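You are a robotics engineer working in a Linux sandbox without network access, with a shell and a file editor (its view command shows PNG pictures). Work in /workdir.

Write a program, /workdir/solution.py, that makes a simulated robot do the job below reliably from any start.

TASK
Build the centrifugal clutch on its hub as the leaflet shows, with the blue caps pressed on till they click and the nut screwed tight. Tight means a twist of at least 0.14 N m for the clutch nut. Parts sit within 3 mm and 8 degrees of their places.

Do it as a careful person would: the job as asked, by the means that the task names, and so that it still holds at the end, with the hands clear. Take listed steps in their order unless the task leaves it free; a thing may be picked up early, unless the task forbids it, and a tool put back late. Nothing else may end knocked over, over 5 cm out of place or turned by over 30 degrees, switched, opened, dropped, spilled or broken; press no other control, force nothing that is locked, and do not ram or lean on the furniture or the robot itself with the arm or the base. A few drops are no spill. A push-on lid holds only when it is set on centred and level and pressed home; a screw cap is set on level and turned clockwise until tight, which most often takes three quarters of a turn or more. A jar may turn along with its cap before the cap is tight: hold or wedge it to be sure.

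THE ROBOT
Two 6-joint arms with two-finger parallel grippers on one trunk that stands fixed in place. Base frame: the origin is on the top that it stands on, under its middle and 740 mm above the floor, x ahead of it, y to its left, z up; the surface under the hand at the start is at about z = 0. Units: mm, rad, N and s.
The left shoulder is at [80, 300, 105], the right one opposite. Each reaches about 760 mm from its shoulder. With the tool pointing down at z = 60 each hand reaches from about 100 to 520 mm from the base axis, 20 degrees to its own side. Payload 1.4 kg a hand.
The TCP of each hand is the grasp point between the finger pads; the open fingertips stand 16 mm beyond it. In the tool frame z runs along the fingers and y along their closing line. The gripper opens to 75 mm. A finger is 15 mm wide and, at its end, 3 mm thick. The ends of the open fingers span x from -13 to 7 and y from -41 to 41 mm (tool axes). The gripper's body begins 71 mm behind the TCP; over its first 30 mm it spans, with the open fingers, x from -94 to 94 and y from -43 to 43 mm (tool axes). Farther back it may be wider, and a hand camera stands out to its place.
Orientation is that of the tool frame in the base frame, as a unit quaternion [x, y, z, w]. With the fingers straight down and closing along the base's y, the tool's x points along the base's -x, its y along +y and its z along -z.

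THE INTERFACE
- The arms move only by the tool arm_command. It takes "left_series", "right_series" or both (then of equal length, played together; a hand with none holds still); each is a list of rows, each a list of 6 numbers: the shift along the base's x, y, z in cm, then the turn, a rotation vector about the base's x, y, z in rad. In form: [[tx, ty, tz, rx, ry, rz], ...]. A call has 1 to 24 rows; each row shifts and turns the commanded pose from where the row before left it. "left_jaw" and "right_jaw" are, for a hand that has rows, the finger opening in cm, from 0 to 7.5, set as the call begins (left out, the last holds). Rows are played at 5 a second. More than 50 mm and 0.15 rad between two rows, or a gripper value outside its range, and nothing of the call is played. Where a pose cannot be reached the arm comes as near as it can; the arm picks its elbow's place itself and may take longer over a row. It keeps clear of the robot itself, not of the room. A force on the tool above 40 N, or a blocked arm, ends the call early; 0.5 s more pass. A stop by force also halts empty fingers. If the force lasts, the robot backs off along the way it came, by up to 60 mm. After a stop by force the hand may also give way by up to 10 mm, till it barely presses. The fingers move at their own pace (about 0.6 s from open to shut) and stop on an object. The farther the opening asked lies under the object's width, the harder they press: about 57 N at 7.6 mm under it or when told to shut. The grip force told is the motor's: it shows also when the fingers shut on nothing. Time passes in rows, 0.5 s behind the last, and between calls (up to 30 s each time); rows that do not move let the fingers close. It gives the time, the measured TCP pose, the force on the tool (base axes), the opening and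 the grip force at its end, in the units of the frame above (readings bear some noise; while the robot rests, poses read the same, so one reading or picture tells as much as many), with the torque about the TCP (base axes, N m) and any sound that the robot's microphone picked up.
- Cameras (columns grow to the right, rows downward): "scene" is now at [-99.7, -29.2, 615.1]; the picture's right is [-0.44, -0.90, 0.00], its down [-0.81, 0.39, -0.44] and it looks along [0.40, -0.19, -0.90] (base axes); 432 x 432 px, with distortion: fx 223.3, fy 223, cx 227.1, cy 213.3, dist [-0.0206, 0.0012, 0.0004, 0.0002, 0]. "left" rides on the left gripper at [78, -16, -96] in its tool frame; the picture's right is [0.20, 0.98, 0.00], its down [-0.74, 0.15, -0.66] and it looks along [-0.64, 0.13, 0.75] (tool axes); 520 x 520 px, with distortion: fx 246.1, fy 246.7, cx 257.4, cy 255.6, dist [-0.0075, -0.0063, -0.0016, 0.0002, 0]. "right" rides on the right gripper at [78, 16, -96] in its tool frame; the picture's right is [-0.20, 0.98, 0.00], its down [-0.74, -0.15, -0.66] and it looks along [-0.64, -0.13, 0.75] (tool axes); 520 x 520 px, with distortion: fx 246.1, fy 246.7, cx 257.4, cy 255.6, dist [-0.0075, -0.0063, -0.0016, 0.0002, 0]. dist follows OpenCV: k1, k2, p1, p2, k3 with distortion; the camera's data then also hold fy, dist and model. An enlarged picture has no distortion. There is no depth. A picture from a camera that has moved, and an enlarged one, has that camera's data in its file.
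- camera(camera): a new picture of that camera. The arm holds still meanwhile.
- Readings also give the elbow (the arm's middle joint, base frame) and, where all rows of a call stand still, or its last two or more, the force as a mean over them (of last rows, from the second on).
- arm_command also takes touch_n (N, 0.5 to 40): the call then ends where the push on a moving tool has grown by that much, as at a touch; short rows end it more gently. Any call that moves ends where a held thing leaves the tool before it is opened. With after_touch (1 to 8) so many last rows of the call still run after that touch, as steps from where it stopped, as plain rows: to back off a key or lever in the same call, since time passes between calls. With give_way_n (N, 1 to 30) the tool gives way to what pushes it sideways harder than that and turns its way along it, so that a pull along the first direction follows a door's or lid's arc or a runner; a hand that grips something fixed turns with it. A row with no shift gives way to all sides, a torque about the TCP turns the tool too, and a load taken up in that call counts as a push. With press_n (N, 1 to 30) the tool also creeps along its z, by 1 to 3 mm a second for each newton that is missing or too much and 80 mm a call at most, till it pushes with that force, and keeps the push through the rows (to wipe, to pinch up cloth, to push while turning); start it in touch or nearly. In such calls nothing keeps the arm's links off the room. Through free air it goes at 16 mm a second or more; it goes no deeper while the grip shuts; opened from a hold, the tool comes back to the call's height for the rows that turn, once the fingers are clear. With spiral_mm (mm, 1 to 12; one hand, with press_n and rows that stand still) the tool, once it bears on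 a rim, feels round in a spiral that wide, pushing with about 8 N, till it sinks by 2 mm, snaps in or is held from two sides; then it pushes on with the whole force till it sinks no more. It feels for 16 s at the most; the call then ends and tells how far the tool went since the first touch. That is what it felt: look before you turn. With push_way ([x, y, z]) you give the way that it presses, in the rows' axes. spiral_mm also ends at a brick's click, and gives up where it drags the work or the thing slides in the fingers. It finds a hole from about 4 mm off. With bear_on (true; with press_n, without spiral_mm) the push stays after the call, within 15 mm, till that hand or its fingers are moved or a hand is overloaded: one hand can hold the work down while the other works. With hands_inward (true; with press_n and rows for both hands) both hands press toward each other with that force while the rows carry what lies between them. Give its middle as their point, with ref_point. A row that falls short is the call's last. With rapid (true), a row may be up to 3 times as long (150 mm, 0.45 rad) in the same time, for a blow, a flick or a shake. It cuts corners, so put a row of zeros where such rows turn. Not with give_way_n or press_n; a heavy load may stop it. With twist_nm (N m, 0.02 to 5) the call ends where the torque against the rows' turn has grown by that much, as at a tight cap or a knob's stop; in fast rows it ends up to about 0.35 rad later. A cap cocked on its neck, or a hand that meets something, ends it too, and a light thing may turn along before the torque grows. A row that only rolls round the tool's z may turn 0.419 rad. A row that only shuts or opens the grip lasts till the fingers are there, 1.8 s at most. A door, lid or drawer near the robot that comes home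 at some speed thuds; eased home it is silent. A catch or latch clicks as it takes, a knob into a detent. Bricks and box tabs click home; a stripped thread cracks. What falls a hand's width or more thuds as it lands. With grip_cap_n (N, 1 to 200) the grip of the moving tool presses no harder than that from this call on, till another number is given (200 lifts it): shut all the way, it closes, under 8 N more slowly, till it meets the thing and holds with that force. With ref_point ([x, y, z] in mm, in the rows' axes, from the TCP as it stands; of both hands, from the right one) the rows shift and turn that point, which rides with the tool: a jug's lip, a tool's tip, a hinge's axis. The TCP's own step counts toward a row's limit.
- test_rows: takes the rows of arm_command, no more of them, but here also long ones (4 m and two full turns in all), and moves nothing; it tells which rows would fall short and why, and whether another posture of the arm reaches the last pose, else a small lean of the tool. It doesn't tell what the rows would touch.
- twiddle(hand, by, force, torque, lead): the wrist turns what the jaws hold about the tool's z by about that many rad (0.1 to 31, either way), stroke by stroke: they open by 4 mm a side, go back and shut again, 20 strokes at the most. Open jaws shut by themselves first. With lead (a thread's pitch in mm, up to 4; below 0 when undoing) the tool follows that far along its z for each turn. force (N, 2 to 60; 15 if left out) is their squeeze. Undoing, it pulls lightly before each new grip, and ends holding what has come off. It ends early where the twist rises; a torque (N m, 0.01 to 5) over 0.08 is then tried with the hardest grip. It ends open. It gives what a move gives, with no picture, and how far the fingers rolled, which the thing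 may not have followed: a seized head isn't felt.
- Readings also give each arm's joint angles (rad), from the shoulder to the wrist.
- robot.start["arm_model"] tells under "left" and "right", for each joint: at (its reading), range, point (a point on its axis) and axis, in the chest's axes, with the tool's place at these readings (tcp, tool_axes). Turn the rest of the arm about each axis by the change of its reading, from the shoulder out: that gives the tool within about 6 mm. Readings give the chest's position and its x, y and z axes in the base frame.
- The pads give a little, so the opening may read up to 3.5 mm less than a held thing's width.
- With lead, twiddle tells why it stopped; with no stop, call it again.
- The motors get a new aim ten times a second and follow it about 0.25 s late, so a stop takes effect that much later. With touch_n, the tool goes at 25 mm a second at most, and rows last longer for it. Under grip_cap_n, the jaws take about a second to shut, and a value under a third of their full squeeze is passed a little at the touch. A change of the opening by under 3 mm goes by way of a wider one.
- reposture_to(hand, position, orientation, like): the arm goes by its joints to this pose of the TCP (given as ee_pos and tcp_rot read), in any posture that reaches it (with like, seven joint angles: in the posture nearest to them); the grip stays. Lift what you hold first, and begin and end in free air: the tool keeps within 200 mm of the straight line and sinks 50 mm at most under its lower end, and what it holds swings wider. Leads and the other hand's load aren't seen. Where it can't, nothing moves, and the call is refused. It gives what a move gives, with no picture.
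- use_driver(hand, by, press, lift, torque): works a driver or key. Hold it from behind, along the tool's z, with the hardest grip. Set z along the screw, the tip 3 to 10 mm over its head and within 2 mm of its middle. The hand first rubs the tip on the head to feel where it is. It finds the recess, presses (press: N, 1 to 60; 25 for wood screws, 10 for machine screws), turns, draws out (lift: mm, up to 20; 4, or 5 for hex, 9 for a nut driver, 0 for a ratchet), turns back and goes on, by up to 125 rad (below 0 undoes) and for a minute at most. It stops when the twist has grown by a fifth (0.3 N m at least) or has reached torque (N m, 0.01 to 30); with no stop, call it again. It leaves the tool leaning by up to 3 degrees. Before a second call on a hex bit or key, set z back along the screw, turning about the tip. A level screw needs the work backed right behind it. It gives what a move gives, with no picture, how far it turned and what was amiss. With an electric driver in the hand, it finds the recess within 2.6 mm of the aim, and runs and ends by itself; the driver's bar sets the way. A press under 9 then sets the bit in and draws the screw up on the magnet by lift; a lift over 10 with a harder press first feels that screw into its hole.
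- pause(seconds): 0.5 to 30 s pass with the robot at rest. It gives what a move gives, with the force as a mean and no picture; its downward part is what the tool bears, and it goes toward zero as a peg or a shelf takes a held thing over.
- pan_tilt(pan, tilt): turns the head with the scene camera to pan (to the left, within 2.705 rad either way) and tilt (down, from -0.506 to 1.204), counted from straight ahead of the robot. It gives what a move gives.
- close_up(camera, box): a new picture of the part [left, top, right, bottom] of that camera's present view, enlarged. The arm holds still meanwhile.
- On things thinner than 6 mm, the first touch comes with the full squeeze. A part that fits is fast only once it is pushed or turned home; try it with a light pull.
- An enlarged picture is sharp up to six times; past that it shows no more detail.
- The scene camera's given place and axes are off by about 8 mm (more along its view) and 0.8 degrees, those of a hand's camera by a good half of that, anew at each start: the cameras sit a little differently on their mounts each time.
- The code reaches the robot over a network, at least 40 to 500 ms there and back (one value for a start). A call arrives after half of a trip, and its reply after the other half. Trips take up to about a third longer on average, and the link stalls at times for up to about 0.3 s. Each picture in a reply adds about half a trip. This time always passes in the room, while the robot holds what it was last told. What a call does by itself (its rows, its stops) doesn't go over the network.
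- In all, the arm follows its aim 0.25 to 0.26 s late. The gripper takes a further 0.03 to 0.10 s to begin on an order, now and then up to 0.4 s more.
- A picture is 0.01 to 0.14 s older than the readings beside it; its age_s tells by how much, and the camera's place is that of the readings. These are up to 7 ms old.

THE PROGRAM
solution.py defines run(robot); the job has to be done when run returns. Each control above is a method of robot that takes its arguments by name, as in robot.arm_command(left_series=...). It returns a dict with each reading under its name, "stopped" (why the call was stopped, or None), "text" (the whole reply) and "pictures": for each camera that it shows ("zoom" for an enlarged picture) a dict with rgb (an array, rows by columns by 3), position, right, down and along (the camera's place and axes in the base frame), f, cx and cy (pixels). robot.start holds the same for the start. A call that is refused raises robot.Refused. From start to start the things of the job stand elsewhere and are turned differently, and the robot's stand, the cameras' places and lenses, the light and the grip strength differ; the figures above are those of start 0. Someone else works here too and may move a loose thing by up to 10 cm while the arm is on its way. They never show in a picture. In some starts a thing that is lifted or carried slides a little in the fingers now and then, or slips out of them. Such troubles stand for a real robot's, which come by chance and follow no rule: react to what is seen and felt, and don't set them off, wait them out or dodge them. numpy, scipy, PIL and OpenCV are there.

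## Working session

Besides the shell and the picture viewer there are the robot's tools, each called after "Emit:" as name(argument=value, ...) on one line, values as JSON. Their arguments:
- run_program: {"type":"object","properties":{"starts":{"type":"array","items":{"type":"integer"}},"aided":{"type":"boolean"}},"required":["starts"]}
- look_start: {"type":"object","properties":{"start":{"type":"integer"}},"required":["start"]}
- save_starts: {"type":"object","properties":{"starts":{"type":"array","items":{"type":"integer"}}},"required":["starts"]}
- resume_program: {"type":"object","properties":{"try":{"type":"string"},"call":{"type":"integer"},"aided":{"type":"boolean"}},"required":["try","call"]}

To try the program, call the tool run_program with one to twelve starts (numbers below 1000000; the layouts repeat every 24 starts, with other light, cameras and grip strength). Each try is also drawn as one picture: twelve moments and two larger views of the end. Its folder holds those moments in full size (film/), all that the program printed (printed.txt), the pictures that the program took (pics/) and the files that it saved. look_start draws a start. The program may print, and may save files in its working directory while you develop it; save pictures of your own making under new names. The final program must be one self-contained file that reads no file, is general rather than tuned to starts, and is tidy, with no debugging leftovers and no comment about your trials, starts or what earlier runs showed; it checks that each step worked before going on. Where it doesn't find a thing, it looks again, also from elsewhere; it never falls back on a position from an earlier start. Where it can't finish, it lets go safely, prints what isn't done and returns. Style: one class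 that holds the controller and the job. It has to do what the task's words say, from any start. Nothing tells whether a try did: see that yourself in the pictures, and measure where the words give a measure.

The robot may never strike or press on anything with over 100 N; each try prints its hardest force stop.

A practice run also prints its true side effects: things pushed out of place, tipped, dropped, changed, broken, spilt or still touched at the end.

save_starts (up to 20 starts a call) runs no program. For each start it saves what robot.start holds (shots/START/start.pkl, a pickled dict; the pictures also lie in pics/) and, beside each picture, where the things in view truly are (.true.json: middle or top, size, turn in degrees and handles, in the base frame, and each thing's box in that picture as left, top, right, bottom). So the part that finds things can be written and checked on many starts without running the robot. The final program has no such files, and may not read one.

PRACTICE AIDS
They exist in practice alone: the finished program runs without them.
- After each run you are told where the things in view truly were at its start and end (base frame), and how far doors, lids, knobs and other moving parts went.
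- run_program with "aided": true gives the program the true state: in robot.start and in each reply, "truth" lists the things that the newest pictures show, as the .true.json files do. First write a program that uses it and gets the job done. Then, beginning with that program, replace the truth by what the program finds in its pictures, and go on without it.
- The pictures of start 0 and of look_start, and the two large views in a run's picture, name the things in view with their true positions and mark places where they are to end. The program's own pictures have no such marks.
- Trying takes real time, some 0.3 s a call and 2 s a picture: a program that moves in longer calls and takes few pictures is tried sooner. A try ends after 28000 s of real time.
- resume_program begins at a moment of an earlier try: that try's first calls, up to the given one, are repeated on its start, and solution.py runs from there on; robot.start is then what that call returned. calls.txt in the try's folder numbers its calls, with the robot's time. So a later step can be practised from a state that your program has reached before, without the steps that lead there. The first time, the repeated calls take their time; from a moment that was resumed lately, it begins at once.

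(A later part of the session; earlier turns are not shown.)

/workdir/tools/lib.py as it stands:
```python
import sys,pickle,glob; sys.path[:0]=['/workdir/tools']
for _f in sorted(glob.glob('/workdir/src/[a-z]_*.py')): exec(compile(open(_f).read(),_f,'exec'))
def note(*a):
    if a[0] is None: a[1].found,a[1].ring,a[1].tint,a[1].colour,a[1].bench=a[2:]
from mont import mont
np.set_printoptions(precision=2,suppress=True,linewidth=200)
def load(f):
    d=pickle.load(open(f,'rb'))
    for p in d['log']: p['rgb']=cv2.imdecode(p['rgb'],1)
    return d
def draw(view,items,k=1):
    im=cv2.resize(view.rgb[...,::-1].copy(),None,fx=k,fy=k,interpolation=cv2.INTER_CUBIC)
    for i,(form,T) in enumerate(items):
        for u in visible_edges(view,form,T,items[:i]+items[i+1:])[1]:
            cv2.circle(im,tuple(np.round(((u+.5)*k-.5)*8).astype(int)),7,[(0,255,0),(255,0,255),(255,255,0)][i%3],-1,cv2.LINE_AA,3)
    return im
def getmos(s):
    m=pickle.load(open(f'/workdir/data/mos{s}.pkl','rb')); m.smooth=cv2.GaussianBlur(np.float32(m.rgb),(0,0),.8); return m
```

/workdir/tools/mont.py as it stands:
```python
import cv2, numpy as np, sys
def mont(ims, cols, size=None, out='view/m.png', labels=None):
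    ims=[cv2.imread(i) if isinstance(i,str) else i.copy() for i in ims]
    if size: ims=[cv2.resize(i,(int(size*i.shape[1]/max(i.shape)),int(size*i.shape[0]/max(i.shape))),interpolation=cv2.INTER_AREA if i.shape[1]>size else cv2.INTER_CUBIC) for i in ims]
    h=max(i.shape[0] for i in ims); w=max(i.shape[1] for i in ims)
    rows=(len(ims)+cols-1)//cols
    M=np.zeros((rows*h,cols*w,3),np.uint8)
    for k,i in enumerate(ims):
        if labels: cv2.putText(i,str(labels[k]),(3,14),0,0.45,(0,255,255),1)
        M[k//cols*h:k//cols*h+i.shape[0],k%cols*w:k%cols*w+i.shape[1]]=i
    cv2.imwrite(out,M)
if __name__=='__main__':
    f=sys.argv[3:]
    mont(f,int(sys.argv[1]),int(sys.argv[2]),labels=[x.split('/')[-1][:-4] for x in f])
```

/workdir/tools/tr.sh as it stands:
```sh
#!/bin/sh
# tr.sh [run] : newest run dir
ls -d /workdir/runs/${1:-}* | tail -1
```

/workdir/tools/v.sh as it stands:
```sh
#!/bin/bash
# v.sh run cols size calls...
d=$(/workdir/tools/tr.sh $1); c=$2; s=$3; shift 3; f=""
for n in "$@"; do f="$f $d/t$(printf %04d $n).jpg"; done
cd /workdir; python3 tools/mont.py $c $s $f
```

```bash
cd /workdir && cat src/a_geom.py; cat src/d_survey.py
```

```text
"""Build a centrifugal clutch on its hub with a two-armed robot.

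The arms are soft and their readings are a few millimetres and degrees off, so
every grasp and every fit is steered by the hand's own camera: edge models of
the hub, the parts and the fingertips are fitted to enlarged pictures.
Lengths are in mm, angles in rad, and a pose is a 4 x 4 matrix.
"""
from itertools import islice, product
from types import SimpleNamespace as Record

import cv2
import numpy as np
from scipy.spatial import ConvexHull
from scipy.spatial.distance import cdist
from scipy.spatial.transform import Rotation

DEG = np.pi / 180
X, Y, Z = np.eye(3)


# ---------------------------------------------------------------- poses

def norm(v):
    return np.linalg.norm(v, axis=-1)


def unit(v):
    return v / np.maximum(norm(v), 1e-9)[..., None]


def rot(vector):
    """The rotation matrix of a rotation vector."""
    return cv2.Rodrigues(np.asarray(vector, float))[0]


def rotvec(R):
    return Rotation.from_matrix(R[:3, :3]).as_rotvec()


def pose(R=None, p=(0, 0, 0)):
    T = np.eye(4)
    if R is not None:
        T[:3, :3] = R[:3, :3]
    T[:3, 3] = p
    return T


def shift(x, y, z):
    return pose(p=(x, y, z))


def spin(angle):
    return pose(rot(Z * angle))


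def inv(T):
    return pose(T[:3, :3].T, -T[:3, :3].T @ T[:3, 3])


def apply(T, points):
    return np.asarray(points, float) @ T[:3, :3].T + T[:3, 3]


def nudge(step):
    """The pose of a small step: a shift and a rotation vector."""
    return pose(rot(step[3:]), step[:3])


def step_of(T):
    return np.r_[T[:3, 3], rotvec(T)]


def swing(a, b):
    """The shortest rotation that takes direction a to direction b."""
    axis = np.cross(a, b)
    if norm(axis) < 1e-9:
        axis = np.cross(a, [0.6, 0.8, 0]) * 1e-8
    return rot(axis / norm(axis) * np.arctan2(norm(axis), np.dot(a, b)))


def angle_between(a, b):
    return np.arctan2(norm(np.cross(a, b)), np.dot(a, b))


def heading(v):
    return np.arctan2(v[1], v[0])


def wrap(angle, period=2 * np.pi):
    return (angle + period / 2) % period - period / 2


def polar(radius, angle):
    return np.stack([radius * np.cos(angle), radius * np.sin(angle)], -1)


# ---------------------------------------------------------------- shapes
# A shape has sharp edges (point, tangent), samples of its round walls for
# their outline (x, y, radius, z, slope), and upright solids that hide things.

def shape(edges=(), walls=(), solids=(), hulls=()):
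    return Record(edges=np.reshape(edges, (-1, 6)), walls=np.reshape(walls, (-1, 5)),
                  solids=list(solids), hulls=list(hulls))


def join(*shapes):
    return shape(np.vstack([s.edges for s in shapes]), np.vstack([s.walls for s in shapes]),
                 sum((s.solids for s in shapes), []), sum((s.hulls for s in shapes), []))


def fractions(length, step):
    n = max(1, int(round(length / step)))
    return (np.arange(n) + 0.5) / n


def line(a, b, step=1.5):
    a, b = np.asarray(a, float), np.asarray(b, float)
    t = fractions(norm(b - a), step)[:, None]
    return shape(np.c_[a + t * (b - a), np.tile(unit(b - a), (len(t), 1))])


def rim(radius, z, at=(0, 0)):
    a = 2 * np.pi * fractions(18 * np.sqrt(radius), 1)
    return shape(np.c_[at + polar(radius, a), np.full(len(a), z), polar(1, a + np.pi / 2), 0 * a])


def tube(radius, z0, z1, at=(0, 0), bore=0.0, top_radius=None, step=1.0):
    """A round wall without its rims."""
    top_radius = radius if top_radius is None else top_radius
    slope = (radius - top_radius) / (z1 - z0)
    walls = [(*at, radius + t * (top_radius - radius), z0 + t * (z1 - z0), slope)
             for t in fractions(z1 - z0, step)]
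    solid = Record(at=np.array(at, float), radius=min(radius, top_radius), bore=bore,
                   z0=z0, z1=z1, inside=None)
    return shape(walls=walls, solids=[solid])


def prism(corners, z0, z1, step=1.5):
    """An upright prism over a polygon."""
    corners = np.asarray(corners, float)
    ahead = np.roll(corners, -1, 0) - corners
    sharp = (unit(ahead) * unit(np.roll(ahead, 1, 0))).sum(1) < 0.8
    lines = [line((*c, z), (*(c + d), z), step) for c, d in zip(corners, ahead) for z in (z0, z1)]
    lines += [line((*c, z0), (*c, z1), step) for c in corners[sharp]]
    radius = norm(corners).max() + 1
    inside = np.zeros((int(8 * radius) + 1,) * 2, np.uint8)
    cv2.fillPoly(inside, [np.round(4 * (corners + radius)).astype(np.int32)], 1)
    solid = Record(at=np.zeros(2), radius=radius, bore=0.0, z0=z0, z1=z1,
                   inside=cv2.erode(inside, np.ones((3, 3), np.uint8)) > 0)
    return join(*lines, shape(solids=[solid]))


def outline(form, eye):
    """Points and tangents of all the edges and contours of a shape seen from eye."""
    found = [form.edges]
    if len(form.walls):
        at, (radius, z, slope) = form.walls[:, :2], form.walls[:, 2:].T
        cosine = (radius - slope * (eye[2] - z)) / np.maximum(norm(eye[:2] - at), 1e-6)
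        seen = np.abs(cosine) < 0.95
        for side in (-1, 1):
            out = polar(1, heading((eye[:2] - at).T) + side * np.arccos(np.clip(cosine, -1, 1)))
            tangent = unit(np.c_[-slope[:, None] * out, np.ones(len(z))])
            found.append(np.c_[at + radius[:, None] * out, z, tangent][seen])
    for hull in form.hulls:
        rays = (hull - eye) @ swing(Z, unit(hull.mean(0) - eye))
        ring = hull[cv2.convexHull(np.float32(rays[:, :2] / rays[:, 2:] * 1000), returnPoints=False)[:, 0]]
        found += [line(a, b, 0.8).edges for a, b in zip(ring, np.roll(ring, -1, 0))
                  if max(a[2], b[2]) > hull[:, 2].min() + 1]
    return np.vstack(found)


def hidden(form, points, eye, margin):
    """Which points have one of the shape's solids, grown by margin, between them and eye."""
    ray = eye - points
    rise = np.where(np.abs(ray[:, 2]) < 1e-6, 1e-6, ray[:, 2])
    run = np.maximum((ray[:, :2] ** 2).sum(1), 1e-9)
    result = np.zeros(len(points), bool)
    for solid in form.solids:
        ta, tb = (solid.z0 + 0.1 - points[:, 2]) / rise, (solid.z1 - 0.1 - points[:, 2]) / rise
        t0, t1 = np.maximum(np.minimum(ta, tb), 0), np.minimum(np.maximum(ta, tb), 1)
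        start = points[:, :2] - solid.at
        nearest = np.clip(-(start * ray[:, :2]).sum(1) / run, t0, t1)
        hit = (t0 < t1) & (norm(start + nearest[:, None] * ray[:, :2]) < solid.radius + margin)
        if hit.any() and (solid.bore or solid.inside is not None):
            t = t0[hit, None] + (t1 - t0)[hit, None] * np.linspace(0, 1, 12)
            path = start[hit, None] + t[..., None] * ray[hit, None, :2]
            if solid.inside is None:
                hit[hit] = norm(path).max(1) > solid.bore - margin
            else:
                cell = np.clip(np.round(4 * (path + solid.radius)), 0, len(solid.inside) - 1).astype(int)
                hit[hit] = solid.inside[cell[..., 1], cell[..., 0]].any(1)
        result |= hit
    for hull in form.hulls if margin > 0 else ():
        faces = ConvexHull(hull).equations
        outside, rate = points @ faces[:, :3].T + faces[:, 3] - margin, ray @ faces[:, :3].T + 1e-9
        result |= np.where(rate < 0, -outside / rate, 0).max(1) < np.where(rate > 0, -outside / rate, 1).min(1)
    return result


# ---------------------------------------------------------------- pictures

def make_view(picture):
    """A picture with its lens and the camera's pose as the robot reads it."""
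    axes = np.array([picture["right"], picture["down"], picture["along"]]).T
    lens = np.array([[picture["f"], 0, picture["cx"]],
                     [0, picture.get("fy", picture["f"]), picture["cy"]], [0, 0, 1]])
    return Record(rgb=picture["rgb"], smooth=cv2.GaussianBlur(np.float32(picture["rgb"]), (0, 0), 0.8),
                  lens=lens, f=picture["f"], dist=np.array(picture.get("dist", np.zeros(5)), float),
                  pose=pose(Rotation.from_matrix(axes).as_matrix(), picture["position"]),
                  masked=np.zeros(picture["rgb"].shape[:2], np.uint8))


def crop(view, pixel, half):
    left, top = np.maximum(np.round(pixel - half), 0).astype(int)
    box = np.s_[top:top + int(2 * half), left:left + int(2 * half)]
    return Record(rgb=view.rgb[box], smooth=view.smooth[box], masked=view.masked[box], f=view.f, dist=view.dist,
                  lens=view.lens - [[0, 0, left], [0, 0, top], [0, 0, 0]], pose=view.pose)


def project(view, points):
    """The pixels of points given in the camera's frame."""
    points = np.asarray(points, float)
    xy = np.clip(points[..., :2] / np.maximum(points[..., 2:], 1), -1.7, 1.7)
    if view.dist.any():
        k1, k2, p1, p2, k3 = view.dist
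        x, y, r2 = xy[..., 0], xy[..., 1], (xy ** 2).sum(-1)
        gain = 1 + r2 * (k1 + r2 * (k2 + r2 * k3))
        xy = np.stack([x * gain + 2 * p1 * x * y + p2 * (r2 + 2 * x * x),
                       y * gain + 2 * p2 * x * y + p1 * (r2 + 2 * y * y)], -1)
    return xy * np.diag(view.lens)[:2] + view.lens[:2, 2]


def on_plane(view, pixels, z):
    """Where the rays through these pixels meet the level plane at height z."""
    xy = cv2.undistortPoints(np.array(pixels, float).reshape(-1, 1, 2), view.lens, view.dist)[:, 0]
    rays = np.c_[xy, np.ones(len(xy))] @ view.pose[:3, :3].T
    return view.pose[:3, 3] + rays * (z - view.pose[2, 3]) / np.minimum(rays[:, 2:], -1e-3)


def sample(image, pixels):
    pixels = np.float32(pixels)
    return cv2.remap(image, pixels[..., 0], pixels[..., 1], cv2.INTER_LINEAR,
                     borderMode=cv2.BORDER_REPLICATE)


def in_picture(view, pixels, border=3):
    size = np.array(view.masked.shape[::-1])
    cell = np.clip(np.round(pixels), 0, size - 1).astype(int)
    within = ((pixels > border) & (pixels < size - 1 - border)).all(-1)
    return within & (view.masked[cell[..., 1], cell[..., 0]] == 0)


def visible_edges(view, form, T, others=()):
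    """Points, pixels and picture normals of the edges that a shape at T shows to the camera."""
    eye = inv(T)[:3, 3]
    edges = outline(form, eye)
    points = apply(T, edges[:, :3])
    pixels = project(view, points)
    along = project(view, points + edges[:, 3:] @ T[:3, :3].T * 0.1) - pixels
    keep = in_picture(view, pixels) & (points[:, 2] > 20)
    keep &= norm(along) > 0.02 * view.f / np.maximum(points[:, 2], 20)
    keep[keep] = ~hidden(form, edges[keep, :3], eye, -0.1)
    for other, where in others:
        back = inv(where)
        keep[keep] = ~hidden(other, apply(back, points[keep]), back[:3, 3], 0.6)
    return edges[keep, :3], pixels[keep], unit(along[keep]) @ [[0, 1], [-1, 0]]


def edge_profiles(view, pixels, normals, reach):
    """The colour contrast across each edge point, for offsets from -reach to reach."""
    offsets = np.arange(-reach - 1, reach + 2)
    across = pixels[:, None] + offsets[:, None] * normals[:, None]
    side = (normals @ [[0, 1.3], [-1.3, 0]])[:, None]
    colour = sum(sample(view.smooth, across + k * side) for k in (-1, 0, 1)) / 3
    level = colour[:, 1:-1].mean(-1)
    return norm(colour[:, 2:] - colour[:, :-2]) / np.sqrt((level + 25) / 125) / 2


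def nearest_edges(view, pixels, normals, reach):
    """For each point the offset of the likeliest picture edge, and how much it counts."""
    span = int(np.ceil(reach)) + 1
    contrast = edge_profiles(view, pixels, normals, span)
    before, here, after = contrast[:, :-2], contrast[:, 1:-1], contrast[:, 2:]
    offsets = np.arange(1 - span, span)
    strength = np.where((here >= before) & (here > after), np.clip(here - 1.3, 0, None), 0)
    strength = strength / (strength + 2.5)
    best = (strength * np.exp(-(offsets / (0.8 * reach)) ** 2)).argmax(1)
    a, b, c, weight = (v[np.arange(len(best)), best] for v in (before, here, after, strength))
    return offsets[best] + np.clip((c - a) / np.maximum(2 * (2 * b - a - c), 1e-6), -0.5, 0.5), weight


def fit(view, form, T, spread, reach, others=(), prior=None):
    """Fit a shape's pose T (camera frame) to the picture's edges.

    spread holds the six standard deviations of the pose about prior in the shape's own axes,
    and reach is how many pixels the first guess may be off. Of the shape's edges, shown is the share
    that nothing else hides, and the score is the share of those that the picture confirms.
    """
    prior = T if prior is None else prior
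    stiffness = np.diag(1 / np.square(spread)) if np.ndim(spread) == 1 else np.linalg.inv(spread)
    reaches = [max(2.5, reach * 0.62 ** k) for k in range(3 + int(np.log(max(reach / 2.5, 1)) / 0.48))]
    for reach in reaches:
        points, pixels, normals = visible_edges(view, form, T, others)
        if len(points) < 12:
            return Record(pose=prior, score=0.0, shown=0.0, info=np.zeros((6, 6)))
        offset, weight = nearest_edges(view, pixels, normals, reach)
        seen = apply(T, points)
        pull = np.c_[normals, -(normals * seen[:, :2]).sum(1) / seen[:, 2]] * view.f / seen[:, 2:]
        pull = pull @ T[:3, :3]
        J = np.c_[pull, np.cross(points, pull)]
        drift, step = step_of(inv(prior) @ T), np.zeros(6)
        for scale in (0.6, 0.4, 0.3):
            w = weight / (1 + ((offset - J @ step) / (scale * reach)) ** 2) ** 2 / (0.6 * reach) ** 2
            info = J.T @ (J * w[:, None])
            step = np.linalg.solve(info + stiffness, J.T @ (w * offset) - stiffness @ drift)
        T = T @ nudge(step)
    eye = inv(T)[:3, 3]
    crowded = np.exp(-cdist(pixels, pixels, "sqeuclidean") * (T[2, 3] / view.f / 1.7) ** 2).sum(1)
    score = np.average(np.minimum(1.5 * weight, 1) * np.exp(-((offset - J @ step) / 1.3) ** 2), weights=1 / crowded)
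    shown = len(points) / max(np.sum(~hidden(form, outline(form, eye)[:, :3], eye, -0.1)), 1)
    return Record(pose=T, score=score, shown=shown, info=info)


def edge_field(image):
    """Per pixel the edge direction as a doubled-angle vector, long where the edge is clear."""
    image = cv2.GaussianBlur(np.float32(image), (0, 0), 0.7)
    gx, gy = (cv2.Sobel(image, -1, dx, 1 - dx, scale=1 / 8) for dx in (1, 0))
    xx, yy, xy = (gx * gx).sum(-1), (gy * gy).sum(-1), (gx * gy).sum(-1)
    floor = 0.4 * (image.mean(-1) + 25)
    return np.dstack([xx - yy, 2 * xy]) / (xx + yy + floor)[..., None]


def match_edges(field, pixels, normals, centre):
    """For each place of the field, how well edges drawn round centre match when moved there."""
    half = int(np.abs(pixels - centre).max()) + 2
    cells = np.round(pixels - centre).astype(int) + half
    kernel = np.zeros((2 * half + 1, 2 * half + 1, 2), np.float32)
    np.add.at(kernel, (cells[:, 1], cells[:, 0]), polar(1 / len(cells), 2 * heading(normals.T)))
    return sum(cv2.filter2D(field[..., k], -1, kernel[..., k], borderType=cv2.BORDER_CONSTANT)
               for k in (0, 1))


def search(view, form, guesses, radius, grain, others=(), keep=3):
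    """The best poses among the guesses (camera frame), each slid sideways by up to radius."""
    scale = min(1.0, guesses[0][2, 3] / view.f / grain)
    field = edge_field(cv2.resize(view.rgb, None, fx=scale, fy=scale, interpolation=cv2.INTER_AREA))
    field[cv2.resize(view.masked, field.shape[1::-1], interpolation=cv2.INTER_NEAREST) > 0] = 0
    grid = np.dstack(np.meshgrid(np.arange(field.shape[1]), np.arange(field.shape[0])))
    unmasked = Record(**{**vars(view), "masked": np.zeros_like(view.masked)})
    found = []
    for T in guesses:
        points, pixels, normals = visible_edges(unmasked, form, T, others)
        if len(points) < 12:
            continue
        pixels = (pixels + 0.5) * scale - 0.5
        centre, cell = np.round(pixels.mean(0)), apply(T, points.mean(0))[2] / view.f / scale
        away = norm(grid - centre) * cell / radius
        score = np.where(away < 1, match_edges(field, pixels, normals, centre) * (1 - 0.15 * away ** 2), -1)
        for _ in range(keep):
            row, column = np.unravel_index(score.argmax(), score.shape)
            found.append((score[row, column], shift(*(grid[row, column] - centre) * cell, 0) @ T))
            score[max(row - 3, 0):row + 4, max(column - 3, 0):column + 4] = -1
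    return [T for _, T in sorted(found, key=lambda item: -item[0])[:keep]]


def locate(view, form, guesses, radius, grain, spread, others=(), keep=3):
    """The best fit, beginning at the middle guess or wherever a search round the guesses leads."""
    starts = [guesses[len(guesses) // 2], *search(view, form, guesses, radius, grain, others, keep)]
    reach = max(3.0, 2.2 * grain * view.f / starts[0][2, 3])
    found = best(fit(view, form, T, spread, reach, others) for T in starts)
    return best([found, fit(view, form, found.pose, spread, 3 * reach, others)]) if radius > 10 else found


def best(fits):
    return max(fits, key=lambda found: found.score)


# ---------------------------------------------------------------- finding things on the bench

# How a part may rest: tipped by so many degrees, and the turns in which that is searched for.
UPRIGHT, LYING = (0, [0]), (90, range(0, 180, 12))
ATTITUDES = {
    "drum": [(0, range(0, 30, 10))],
    "plate": [(0, range(0, 120, 10))],
    "shoe": [(0, range(0, 360, 6))],
    "bearing": [UPRIGHT, (90, range(0, 180, 9))],
    "washer": [UPRIGHT, (22, range(0, 360, 45))],
    "nut": [(0, range(0, 60, 12)), LYING],
    "cap": [UPRIGHT, (180, [0]), (90, range(0, 360, 20))],
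    "bush": [UPRIGHT, LYING],
    "damper": [UPRIGHT, LYING],
}

# A part's colour against the bench, as ranges of logarithms: lightness, red over blue, and green.
TINTS = {
    "drum": [(-1.2, -0.1), (-0.55, -0.25), (-0.05, 0.0)],
    "plate": [(-0.4, 0.7), (0.1, 0.5), (0.14, 0.23)],
    "shoe": [(-0.2, 0.6), (-0.42, -0.12), (-0.04, 0.04)],
    "bearing": [(-1.05, 0.4), (-0.38, 0.62), (-0.05, 0.16)],
    "washer": [(-0.2, 0.8), (-0.45, -0.12), (-0.03, 0.04)],
    "nut": [(-0.3, 0.6), (-0.4, -0.08), (-0.02, 0.04)],
    "cap": [(-0.5, 0.4), (-1.6, -1.0), (-0.1, 0.05)],
    "bush": [(-0.7, 0.3), (0.3, 1.0), (-0.15, 0.26)],
    "damper": [(-1.1, -0.5), (-0.5, -0.28), (-0.06, 0.02)],
}
FAINT, LIKELY, SURE, PLAIN = 0.4, 0.47, 0.6, 0.66  # grades of the merit with which a part is seen


def stitch(whole, tiles):
    """One sharp picture from close-ups, each evened out to the colours of the whole view."""
    f, n = np.median([tile.f for tile in tiles]), len(whole.rgb)
    corners = np.vstack([([[0], [n - 1]] - tile.lens[:2, 2]) * f / tile.f for tile in tiles])
    low = np.floor(corners.min(0))
    size = tuple((np.ceil(corners.max(0)) - low).astype(int))
    ramp = np.minimum(np.minimum(np.arange(n), np.arange(n)[::-1]) + 0.1, 20)
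    grid = np.dstack(np.meshgrid(np.arange(12, n, 24), np.arange(12, n, 24))) - 0.5
    total = 0
    for tile in tiles:
        rays = 500 * np.dstack([(grid - tile.lens[:2, 2]) / tile.f, np.ones(grid.shape[:2])])
        gain = np.median((sample(cv2.blur(whole.smooth, (3, 3)), project(whole, rays)) + 1) /
                         (sample(cv2.blur(tile.smooth, (24, 24)), grid) + 1), (0, 1))
        layers = np.dstack([tile.rgb * gain, np.ones((n, n))]) * np.outer(ramp, ramp)[..., None]
        total += cv2.warpAffine(np.float32(layers), np.c_[np.eye(2), -tile.lens[:2, 2] - low * tile.f / f] * f / tile.f, size)
    right, down, along, position = whole.pose[:3].T
    view = make_view(dict(rgb=np.uint8(np.clip(total[..., :3] / np.maximum(total[..., 3:], 1e-6), 0, 255)),
                          f=f, cx=-low[0], cy=-low[1], right=right, down=down, along=along, position=position))
    view.masked = cv2.dilate(np.uint8(total[..., 3] == 0), np.ones((9, 9)))
    return view


def red_middle(view):
    """About where the hub's red base lies, or None. The red on the leaflet is farther off."""
    hue, strength, light = cv2.split(cv2.cvtColor(view.rgb, cv2.COLOR_RGB2HSV))
    rows, columns = np.nonzero(((hue > 168) | (hue < 3)) & (strength > 110) & (light > 60))
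    points = on_plane(view, np.c_[columns, rows], BASE[4])[:, :2] if len(rows) else np.zeros((0, 2))
    points = points[(points[:, 0] > 100) & (points[:, 0] < 480) & (np.abs(points[:, 1]) < 520)]
    if len(points) < 150:
        return None
    centre = points[norm(points - np.median(points, 0)).argmin()]
    for _ in range(4):
        centre = np.array(cv2.minAreaRect(np.float32(points[norm(points - centre) < 115]))[0])
    return np.r_[centre, 0]


def find_jig(view, near):
    """The jig's pose before the camera: first its square base, then which side has the board, then all of it."""
    def search_for(form, T, turns, depths, radius):
        guesses = [shift(*unit(T[:3, 3]) * depth) @ T @ spin(turn * DEG) for depth in depths for turn in turns]
        return locate(view, form, guesses, radius, 1.5, [6, 6, 6, 0.015, 0.015, 0.03], keep=6)

    level = inv(view.pose) @ shift(*near)
    base = search_for(slab(*BASE), level, range(0, 90, 3), [0], 30).pose
    level = pose(level @ spin(heading((inv(level) @ base)[:, 0])), base[:3, 3])
    found = search_for(JIG, level, [side + turn for side in range(0, 360, 90) for turn in (-1, 0, 1)], (-20, -10, 0, 10, 20), 15)
    return search_for(JIG, found.pose, (-0.5, 0, 0.5), (-8, 0, 8), 12)


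def find_leaflet(view, hub):
    """The pose of the leaflet's lower edge. It stands behind the hub."""
    behind = hub @ spin(BASE_YAW) @ shift(205, 0, 0)
    guesses = [inv(view.pose) @ behind @ shift(x, y, 0) @ spin(turn * DEG)
               for x in (-25, 0, 25) for y in range(-90, 91, 30) for turn in (-2, 0, 2)]
    found = locate(view, LEAFLET, guesses, 18, 2, [9, 9, 0.5, 0.003, 0.003, 0.03])
    return on_bench(view.pose @ found.pose) if found.score > 0.55 else behind


def on_bench(T):
    return shift(*T[:2, 3], 0) @ spin(heading(T[:, 0]))


def floor_at(floors, point):
    return max(floor[2] for floor in floors if gaps(point * [[1, 1, 0]] - Z, [floor])[0] < 0)


def lowest(part):
    return apply(part.pose, KINDS[part.name].form.edges[:, :3])[:, 2].min()


def grounded(view, name, T, floors):
    """The part at pose T, slid along the line of sight till it rests on the highest floor that it meets."""
    part = Record(name=name, pose=T)
    ray = middle(part) - view.pose[:3, 3]
    for height in sorted({floor[2] for floor in floors}, reverse=True):
        part.pose = shift(*ray * (height - lowest(part)) / ray[2]) @ part.pose
        if floor_at(floors, middle(part)) >= height:
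            break
    return part


def silhouette(view, part):
    corners = project(view, apply(inv(view.pose) @ part.pose, KINDS[part.name].form.edges[:, :3]))
    return cv2.fillConvexPoly(np.zeros_like(view.masked), cv2.convexHull(np.int32(corners)), 1)


def tint_error(name, colours, bench):
    """How far colours lie outside the range of a kind of part, in units of what light may change.
    Where metal glares white, its colour tells nothing."""
    mix = np.array([[1 / 3, 1, -0.5], [1 / 3, 0, 1], [1 / 3, -1, -0.5]])
    tint = np.log((colours + 3.0) / (bench + 3.0)) @ mix
    glare = 0 if name in ("drum", "damper", "cap") else np.clip((colours.min(-1) - 170.0) / 60, 0, 0.8)
    return norm((tint - np.clip(tint, *np.transpose(TINTS[name]))) / [0.4, 0.2, 0.08]) * (1 - glare)


def contrast(colours, ground, plain):
    """From 0 to 1, how plainly colours differ from a ground; a mere shadow counts for little."""
    change = np.log((colours + 20.0) / (ground + 20.0))
    return np.clip(norm(change - 0.6 * change.mean(-1, keepdims=True)) / plain - 0.4, 0, 1)


def likely_spots(view, name, bench):
    """The pixels where something of a part's size and colour stands out, the plainest first."""
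    sort = KINDS[name]
    scale = 4 * view.pose[2, 3] / view.f / max(sort.radius, sort.span / 2)
    small = cv2.resize(view.rgb, None, fx=scale, fy=scale, interpolation=cv2.INTER_AREA)
    plain = np.minimum(contrast(small, cv2.medianBlur(small, 31), 0.16), contrast(small, bench, 0.16))
    if name == "bearing":  # on the whole it has the bench's colour, but its needles make stripes
        stripes = contrast(np.float32(view.rgb), cv2.blur(view.smooth, (9, 9)), 0.12)
        plain = np.maximum(plain, 1.5 * cv2.resize(stripes, plain.shape[::-1], interpolation=cv2.INTER_AREA))
    likeness = plain * np.exp(-3 * tint_error(name, small, bench) ** 2)
    blobs = cv2.GaussianBlur(likeness, (0, 0), 2) - 0.8 * cv2.GaussianBlur(likeness, (0, 0), 5)
    for _ in range(400):
        spot = cv2.minMaxLoc(blobs)[3]
        cv2.circle(blobs, spot, 6, -1, -1)
        yield (np.array(spot) + 0.5) / scale


def match_part(view, name, pixel, floors, built, bench):
    """The attitudes and places in which a part may explain the picture round a pixel, with their merits."""
    sort, camera = KINDS[name], inv(view.pose)
    others = [(form, camera @ T) for form, T in built]
    for lean, turns in ATTITUDES[name]:
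        tipped = pose(rot(X * lean * DEG)) @ shift(*-sort.middle)
        spot = middle(grounded(view, name, shift(*on_plane(view, pixel, 0)[0]) @ tipped, floors))
        near = crop(view, pixel, (2.2 * sort.span + 4) * view.f / apply(camera, spot)[2])
        guesses = [camera @ shift(*spot) @ spin(turn * DEG) @ tipped for turn in turns]
        give = 0.1 if name == "washer" else 0.01
        spread = [3, 3, 3, give, 0.2 if lean == 90 else give, 0.2 if len(sort.turns) < ROUND and not lean else 1e-3]
        for T in search(near, sort.form, guesses, sort.span, 1.5 * sort.grain, others, keep=2):
            T = camera @ grounded(view, name, view.pose @ T, floors).pose
            ray = np.r_[unit(inv(T)[:3, 3]), 0, 0, 0]
            found = fit(near, sort.form, T, np.diag(np.square(spread)) - 8 * np.outer(ray, ray),
                        max(3, 3 * sort.grain * view.f / T[2, 3]), others)
            if found.score > 0.35:
                part = grounded(view, name, view.pose @ found.pose, floors)
                inside = silhouette(near, part)
                colour = np.array(cv2.mean(near.rgb, cv2.erode(inside, np.ones((3, 3))))[:3])
                around = cv2.dilate(inside, np.ones((11, 11))) - cv2.dilate(inside, np.ones((5, 5)))
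                outlined = cv2.mean(contrast(near.smooth, colour, 0.08), around)[0]
                part.merit = found.score * min(found.shown / 0.7, 1) * min(outlined / 0.9, 1)
                part.merit *= np.exp(-tint_error(name, colour, bench) ** 2)
                note(None, part, found, outlined, tint_error(name, colour, bench), colour, bench)
                yield part


def find_parts(view, wanted, area, floors, built, bench):
    """What looks like the wanted parts in an area. Large ones come first and cover their place."""
    parts = []
    for name in sorted(wanted, key=lambda name: -KINDS[name].span):
        spots = (pixel for pixel in likely_spots(view, name, bench)
                 if in_picture(view, pixel) and norm(area - on_plane(view, pixel, 0)).min() < 15)
        for pixel in islice(spots, 20 + len(area) // 12):
            for part in apart(match_part(view, name, pixel, floors, built, bench)):
                parts.append(part)
                if part.merit > PLAIN:
                    view.masked |= silhouette(view, part)
            if sum(part.name == name and part.merit > PLAIN for part in parts) >= wanted[name]:
                break
    return apart(parts)


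def in_sight(view, points, blocks):
    """Which of these points a view shows with room round them."""
    rays = points + (view.pose[:3, 3] - points) * np.linspace(0, 1, 30)[:, None, None]
    free = (gaps(rays, blocks) > 0.2 * rays[..., 2]) | (rays[..., 2] < 20)
    return in_picture(view, project(view, apply(inv(view.pose), points)), view.f / 30) & free.all(0)


def apart(parts):
    """The parts by falling merit, without those that would share their place with a better one."""
    kept = []
    for part in sorted(parts, key=lambda part: -part.merit):
        if part.merit > FAINT and not any(overlap(part, other) or overlap(other, part) for other in kept):
            kept.append(part)
    return kept


def overlap(part, other):
    return gaps(middle(part)[None], part_blocks(other))[0] < 2


def work_area(hub, scenery):
    """Points, 20 mm apart, of the free bench round the hub that an arm can reach."""
    points = apply(hub @ spin(BASE_YAW), np.mgrid[-332:310:20, -540:541:20, 0:1].reshape(3, -1).T)
    stretch = np.min([norm(points[:, :2] - foot[:2]) for foot in ARM_FEET.values()], 0)
    return points[(norm(points - hub[:3, 3]) < 560) & (stretch < 740) & (gaps(points, scenery) > 5)]
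```

```bash
cd /workdir && tools/v.sh 047_start112 3 500 522 524 525 552 575 610; cp view/m.png view/m1.png; ls runs/047_start112 | head -20; ls runs/047_start112/film
```

```text
calls.txt
ck129.pkl
ck14.pkl
ck156.pkl
ck179.pkl
ck253.pkl
ck275.pkl
ck297.pkl
ck351.pkl
ck376.pkl
ck405.pkl
ck436.pkl
ck487.pkl
ck512.pkl
ck65.pkl
ck93.pkl
cl575.pkl
cl610.pkl
film
film.png
00_0s.png
01_51s.png
02_88s.png
03_141s.png
04_200s.png
05_316s.png
06_435s.png
07_636s.png
08_722s.png
09_873s.png
10_1020s.png
11_1155s.png
```

View /workdir/view/m1.png

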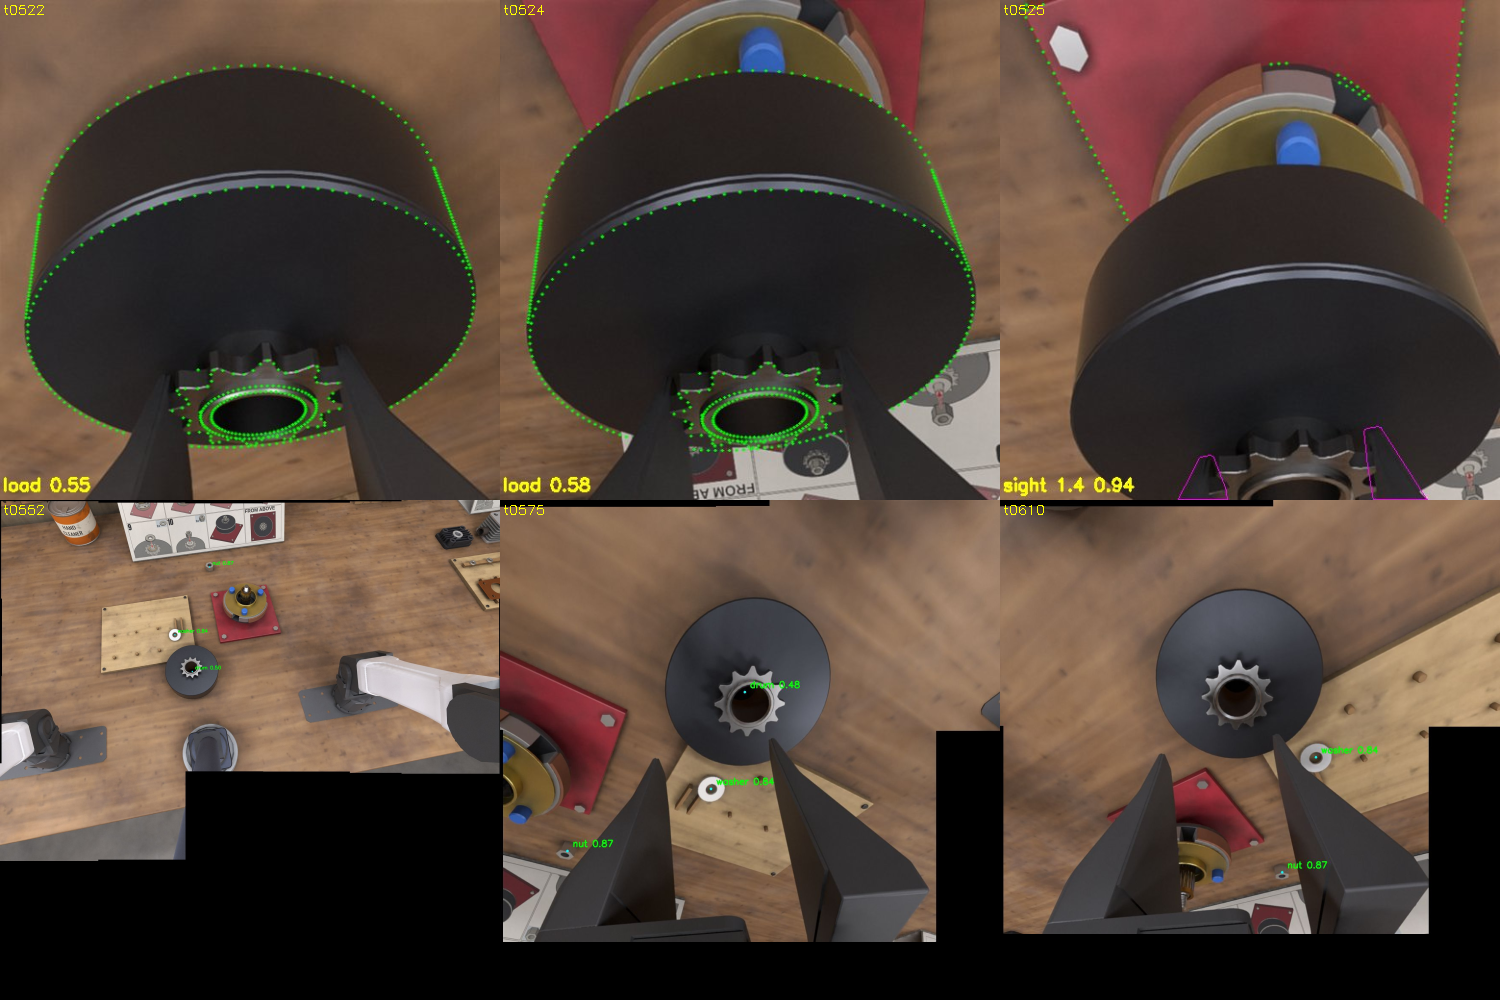

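```bash
cd /workdir && tools/v.sh 047_start97 2 800 33 86 108 114; cp view/m.png view/m1.png; ls runs/047_start97 | grep -v -E "^(t0|sv|cl|ck|rd)"; cat runs/047_start97/printed.txt | head -20
```

```text
calls.txt
film
film.png
log.pkl
pics
printed.txt
solution.py
trace.txt
views.pkl
Trying again: the bush is not where it was seen.
Trying again: no bush is to be seen.
Trying again: the right arm does not get to its goal.
Trying again: no bush is to be seen.
```

View /workdir/view/m1.png

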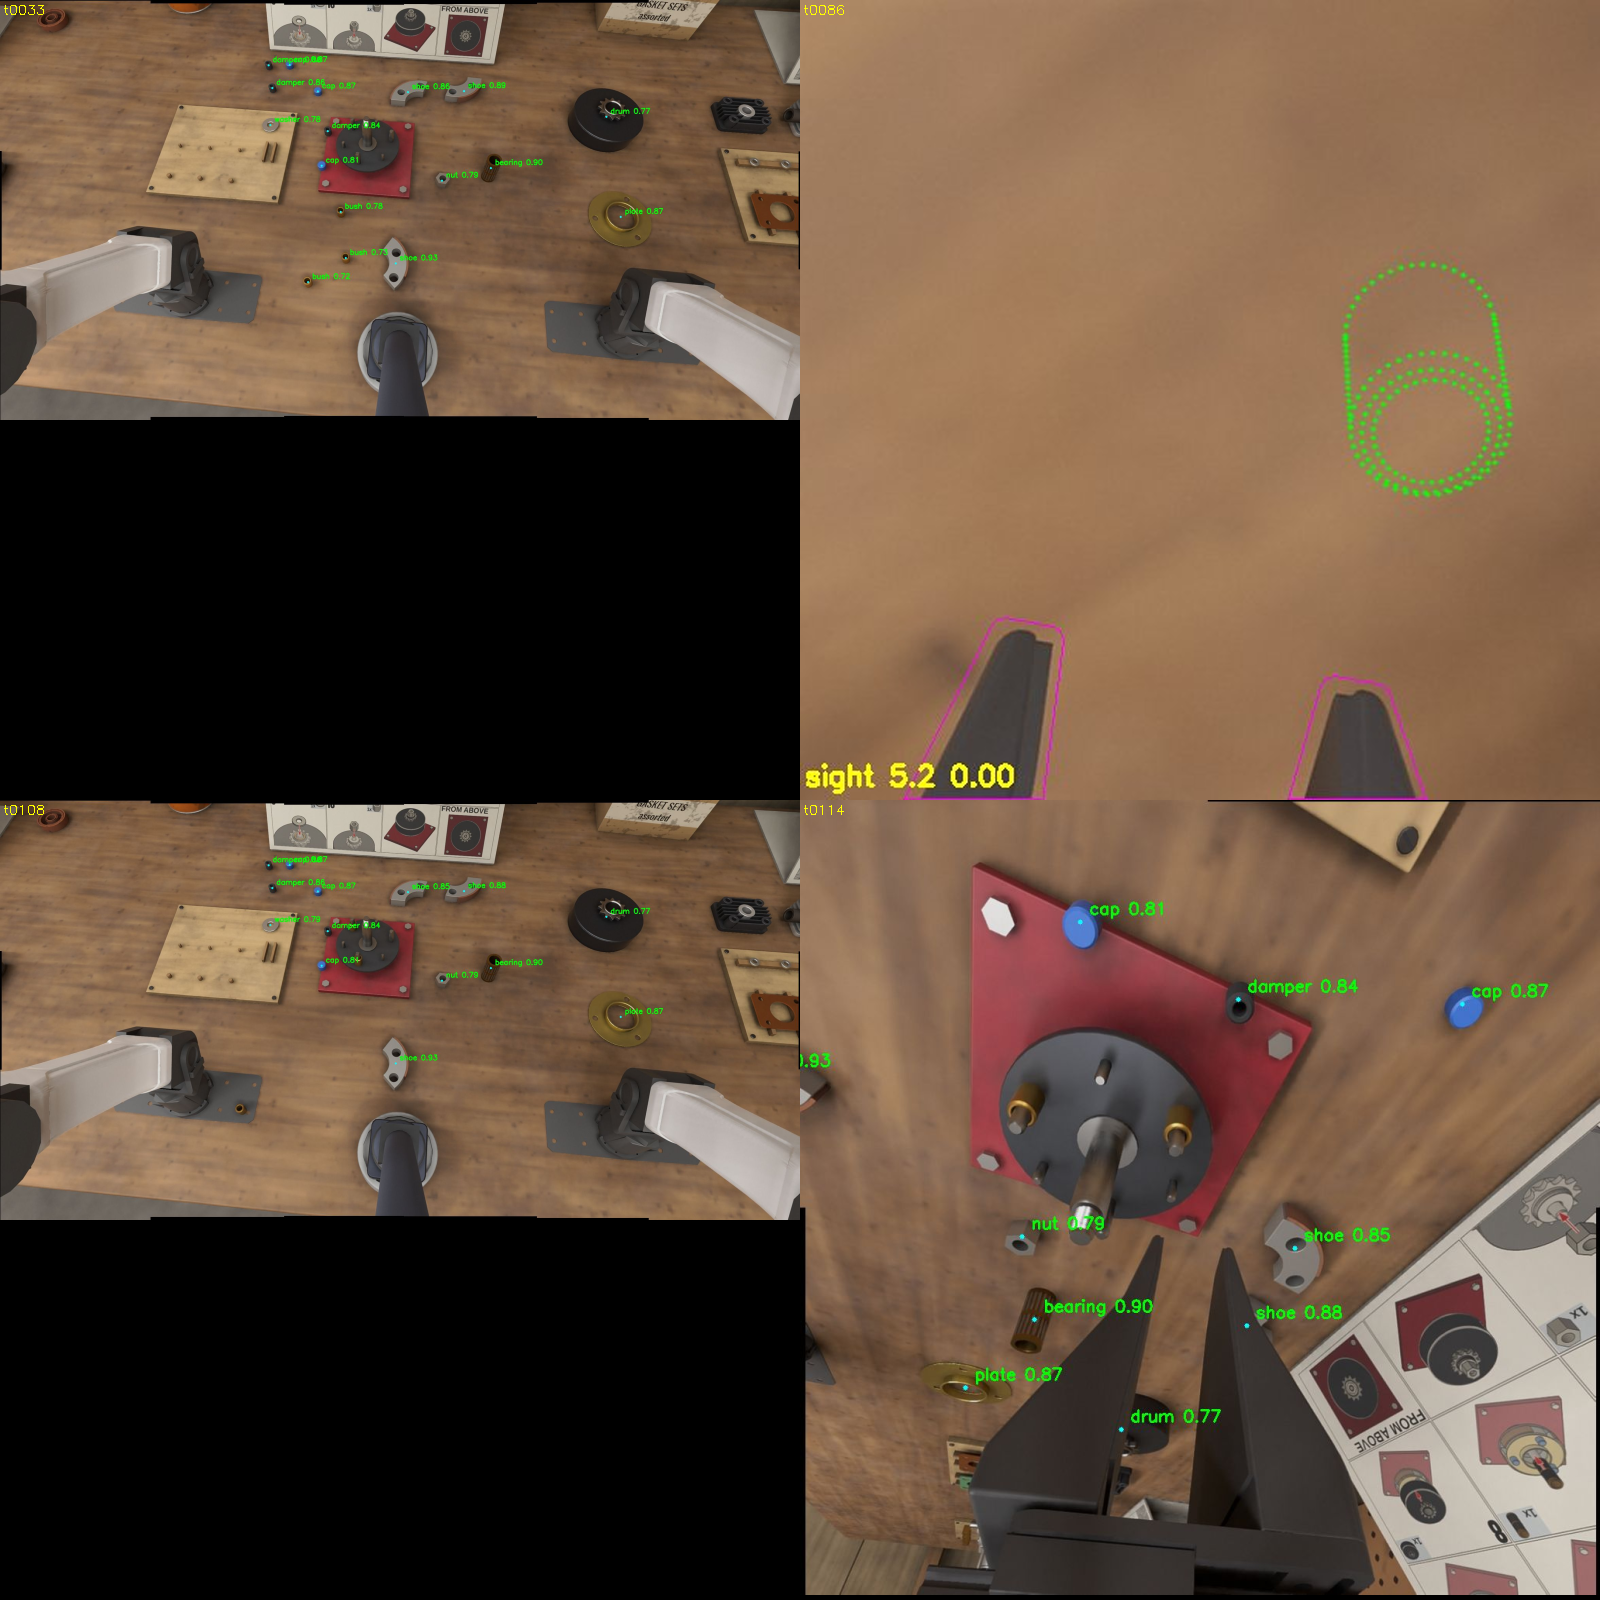

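```bash
cd /workdir && cat tools/lg.py; awk '$1>=458 && $1<=471' runs/047_start123/trace.txt; python3 tools/lg.py 047_start123 463 471; echo; awk '$1>=569 && $1<=640' runs/047_start111/trace.txt | grep -v lag
```

```text
"""lg.py run first last : readings of the logged calls"""
import sys,pickle,glob; sys.path.insert(0,'/workdir/tools')
from lib import *
np.set_printoptions(precision=2,suppress=True,linewidth=200)
def calls(run):
    f=open(sorted(glob.glob('/workdir/runs/'+run+'*'))[-1]+'/log.pkl','rb')
    while True:
        try: yield pickle.load(f)
        except EOFError: return
if __name__=='__main__':
  for c,kw,r in calls(sys.argv[1]):
    if int(sys.argv[2])<=c<=int(sys.argv[3]):
        s='left' if 'left_series' in kw else 'right'; rows=np.array(kw[s+'_series'])
        print(c,s[0],len(rows),(rows.sum(0)[:3]*10).round(1),kw.get(s+'_jaw',''),'->',r[s+'_ee_pos'],np.delete(r[s+'_joint angles'],2),r[s+'_ft_force'],r[s+'_torque'],r[s+'_opening'])
459 sight 3.4 0.62 0.98 [0.7 0.4 -0.0 -0.2 -0.0 0.6]
463 pick drum [-1.1 -0.7 0.3 -0.0 -0.6 0.1]
464 grip 42.30 58.20
466 load 0.66 0.96 [0.5 0.2 -0.9 -0.1 0.8 -0.6]
467 LAG [18.3 -52.3 0.6 8.7 4.5 0.0]
468 TROUBLE the right arm does not get to its goal
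469 lag [18.1 -0.3 3.4 -0.3 3.8 0.5]
470 SETDOWN 2.53 14.80 [-0.6 -0.0 -0.8] [-2.6 -5.5 11.1]
463 r 1 [-1.2  0.2 -0.4]  -> [452.5, -172.4, 52.3] [ 0.29  0.23  1.93  0.4   1.48 -0.13] [1.0, 0.1, 2.3] [0.06, 0.08, 0.07] 55.9
464 r 1 [0. 0. 0.] 0.0 -> [452.3, -172.0, 52.5] [ 0.29  0.23  1.93  0.4   1.48 -0.13] [-1.9, -1.2, 0.3] [0.16, -0.15, 0.02] 42.3
465 r 5 [ 0.  0. 23.]  -> [440.4, -176.6, 55.9] [ 0.29  0.22  1.9   0.5   1.48 -0.13] [0.2, 0.2, -5.7] [-0.01, -0.13, 0.02] 42.3
467 r 18 [-136.   362.4   93.3]  -> [347.4, 149.2, 154.8] [1.04 0.82 0.6  1.18 1.73 0.07] [5.4, -6.1, -2.8] [-0.19, 0.01, 0.06] 42.3
468 r 2 [ 35.4 -40.7 -12.8]  -> [350.3, 146.7, 154.4] [1.04 0.83 0.59 1.19 1.74 0.07] [5.9, 8.0, 3.3] [0.01, 0.16, 0.06] 42.3
469 r 13 [-149.5 -164.4  -81.6]  -> [193.9, -28.0, 60.7] [ 1.07 -0.12  2.23  0.55  1.46 -0.15] [-0.2, -0.7, -3.7] [-0.02, -0.01, -0.03] 42.3
470 r 8 [  0.    0.  -36.9]  -> [201.9, -9.1, 54.4] [ 1.08 -0.12  2.29  0.37  1.45 -0.15] [-2.6, -5.5, 11.1] [-0.21, 0.07, 0.02] 42.3
471 r 1 [ 8.  18.9 30.6]  -> [203.4, -8.4, 55.9] [ 1.07 -0.12  2.29  0.37  1.45 -0.15] [-3.1, -3.8, -2.8] [-0.11, -0.04, -0.01] 42.3

569 sight 2.6 0.81 1.00 [0.2 -0.5 1.2 0.5 0.1 15.3]
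569 INSPECT nut [0.5 -0.2 10.2] 0.45
569 CK t=1069 clock 974.60
572 sight 1.4 0.95 0.16 [0.3 0.3 0.3 -0.4 -0.7 -0.1]
574 sight 1.3 0.76 1.00 [-0.1 -0.6 0.5 -0.0 0.3 0.0]
577 stroke 3 102.98 18.20 0.04 0.04 [2.3 2.8 -0.5]
579 sight 1.5 0.79 1.00 [-1.5 -0.3 2.7 -0.2 -0.6 -0.2]
582 stroke 3 101.02 17.90 0.06 0.06 [2.3 1.6 4.9]
584 sight 1.5 0.77 1.00 [1.1 -0.0 1.9 0.4 -0.7 0.1]
587 stroke 3 100.61 18.20 0.06 0.06 [1.4 1.8 0.1]
589 sight 1.5 0.81 1.00 [0.4 0.1 1.7 0.4 -0.6 0.3]
592 stroke 3 100.50 18.20 0.08 0.08 [7.4 4.5 4.4]
594 sight 1.5 0.78 1.00 [-0.6 -0.2 1.1 0.4 -0.3 -0.2]
597 stroke 3 100.21 18.20 0.00 0.00 [5.1 4.1 2.7]
599 sight 1.5 0.79 1.00 [-0.0 0.1 0.8 -0.2 -0.5 -0.1]
602 stroke 3 99.87 18.20 0.09 0.09 [3.6 3.4 1.8]
604 sight 1.4 0.79 1.00 [-0.3 -0.1 0.9 0.1 -0.4 0.2]
607 stroke 3 99.57 17.90 0.03 0.03 [3.0 1.7 1.8]
609 sight 1.4 0.79 1.00 [0.7 0.3 0.8 0.1 -0.8 -0.1]
612 stroke 3 99.24 18.20 0.04 0.04 [0.8 0.2 1.3]
614 sight 1.4 0.79 1.00 [-0.7 -0.4 0.8 -0.0 -0.3 -0.2]
617 stroke 3 98.92 18.20 0.05 0.05 [6.3 3.8 2.7]
619 sight 1.4 0.81 1.00 [-0.4 0.0 0.9 0.3 -0.2 -0.2]
622 stroke 3 98.65 17.90 0.06 0.06 [3.7 2.6 3.6]
624 sight 1.4 0.79 1.00 [0.6 0.1 1.1 -0.1 -0.3 -0.1]
627 stroke 3 98.48 18.20 0.08 0.08 [4.1 2.4 2.2]
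629 sight 1.4 0.79 1.00 [-0.1 -0.1 0.7 0.2 -0.5 0.1]
632 stroke 3 98.11 17.90 0.03 0.03 [1.7 0.2 1.4]
634 sight 1.4 0.79 1.00 [1.0 0.5 1.0 -0.2 -1.0 0.0]
637 stroke 3 97.89 18.20 0.07 0.07 [1.8 1.4 0.6]
639 sight 1.4 0.79 1.00 [0.1 -0.0 0.9 0.3 -0.7 -0.0]
```

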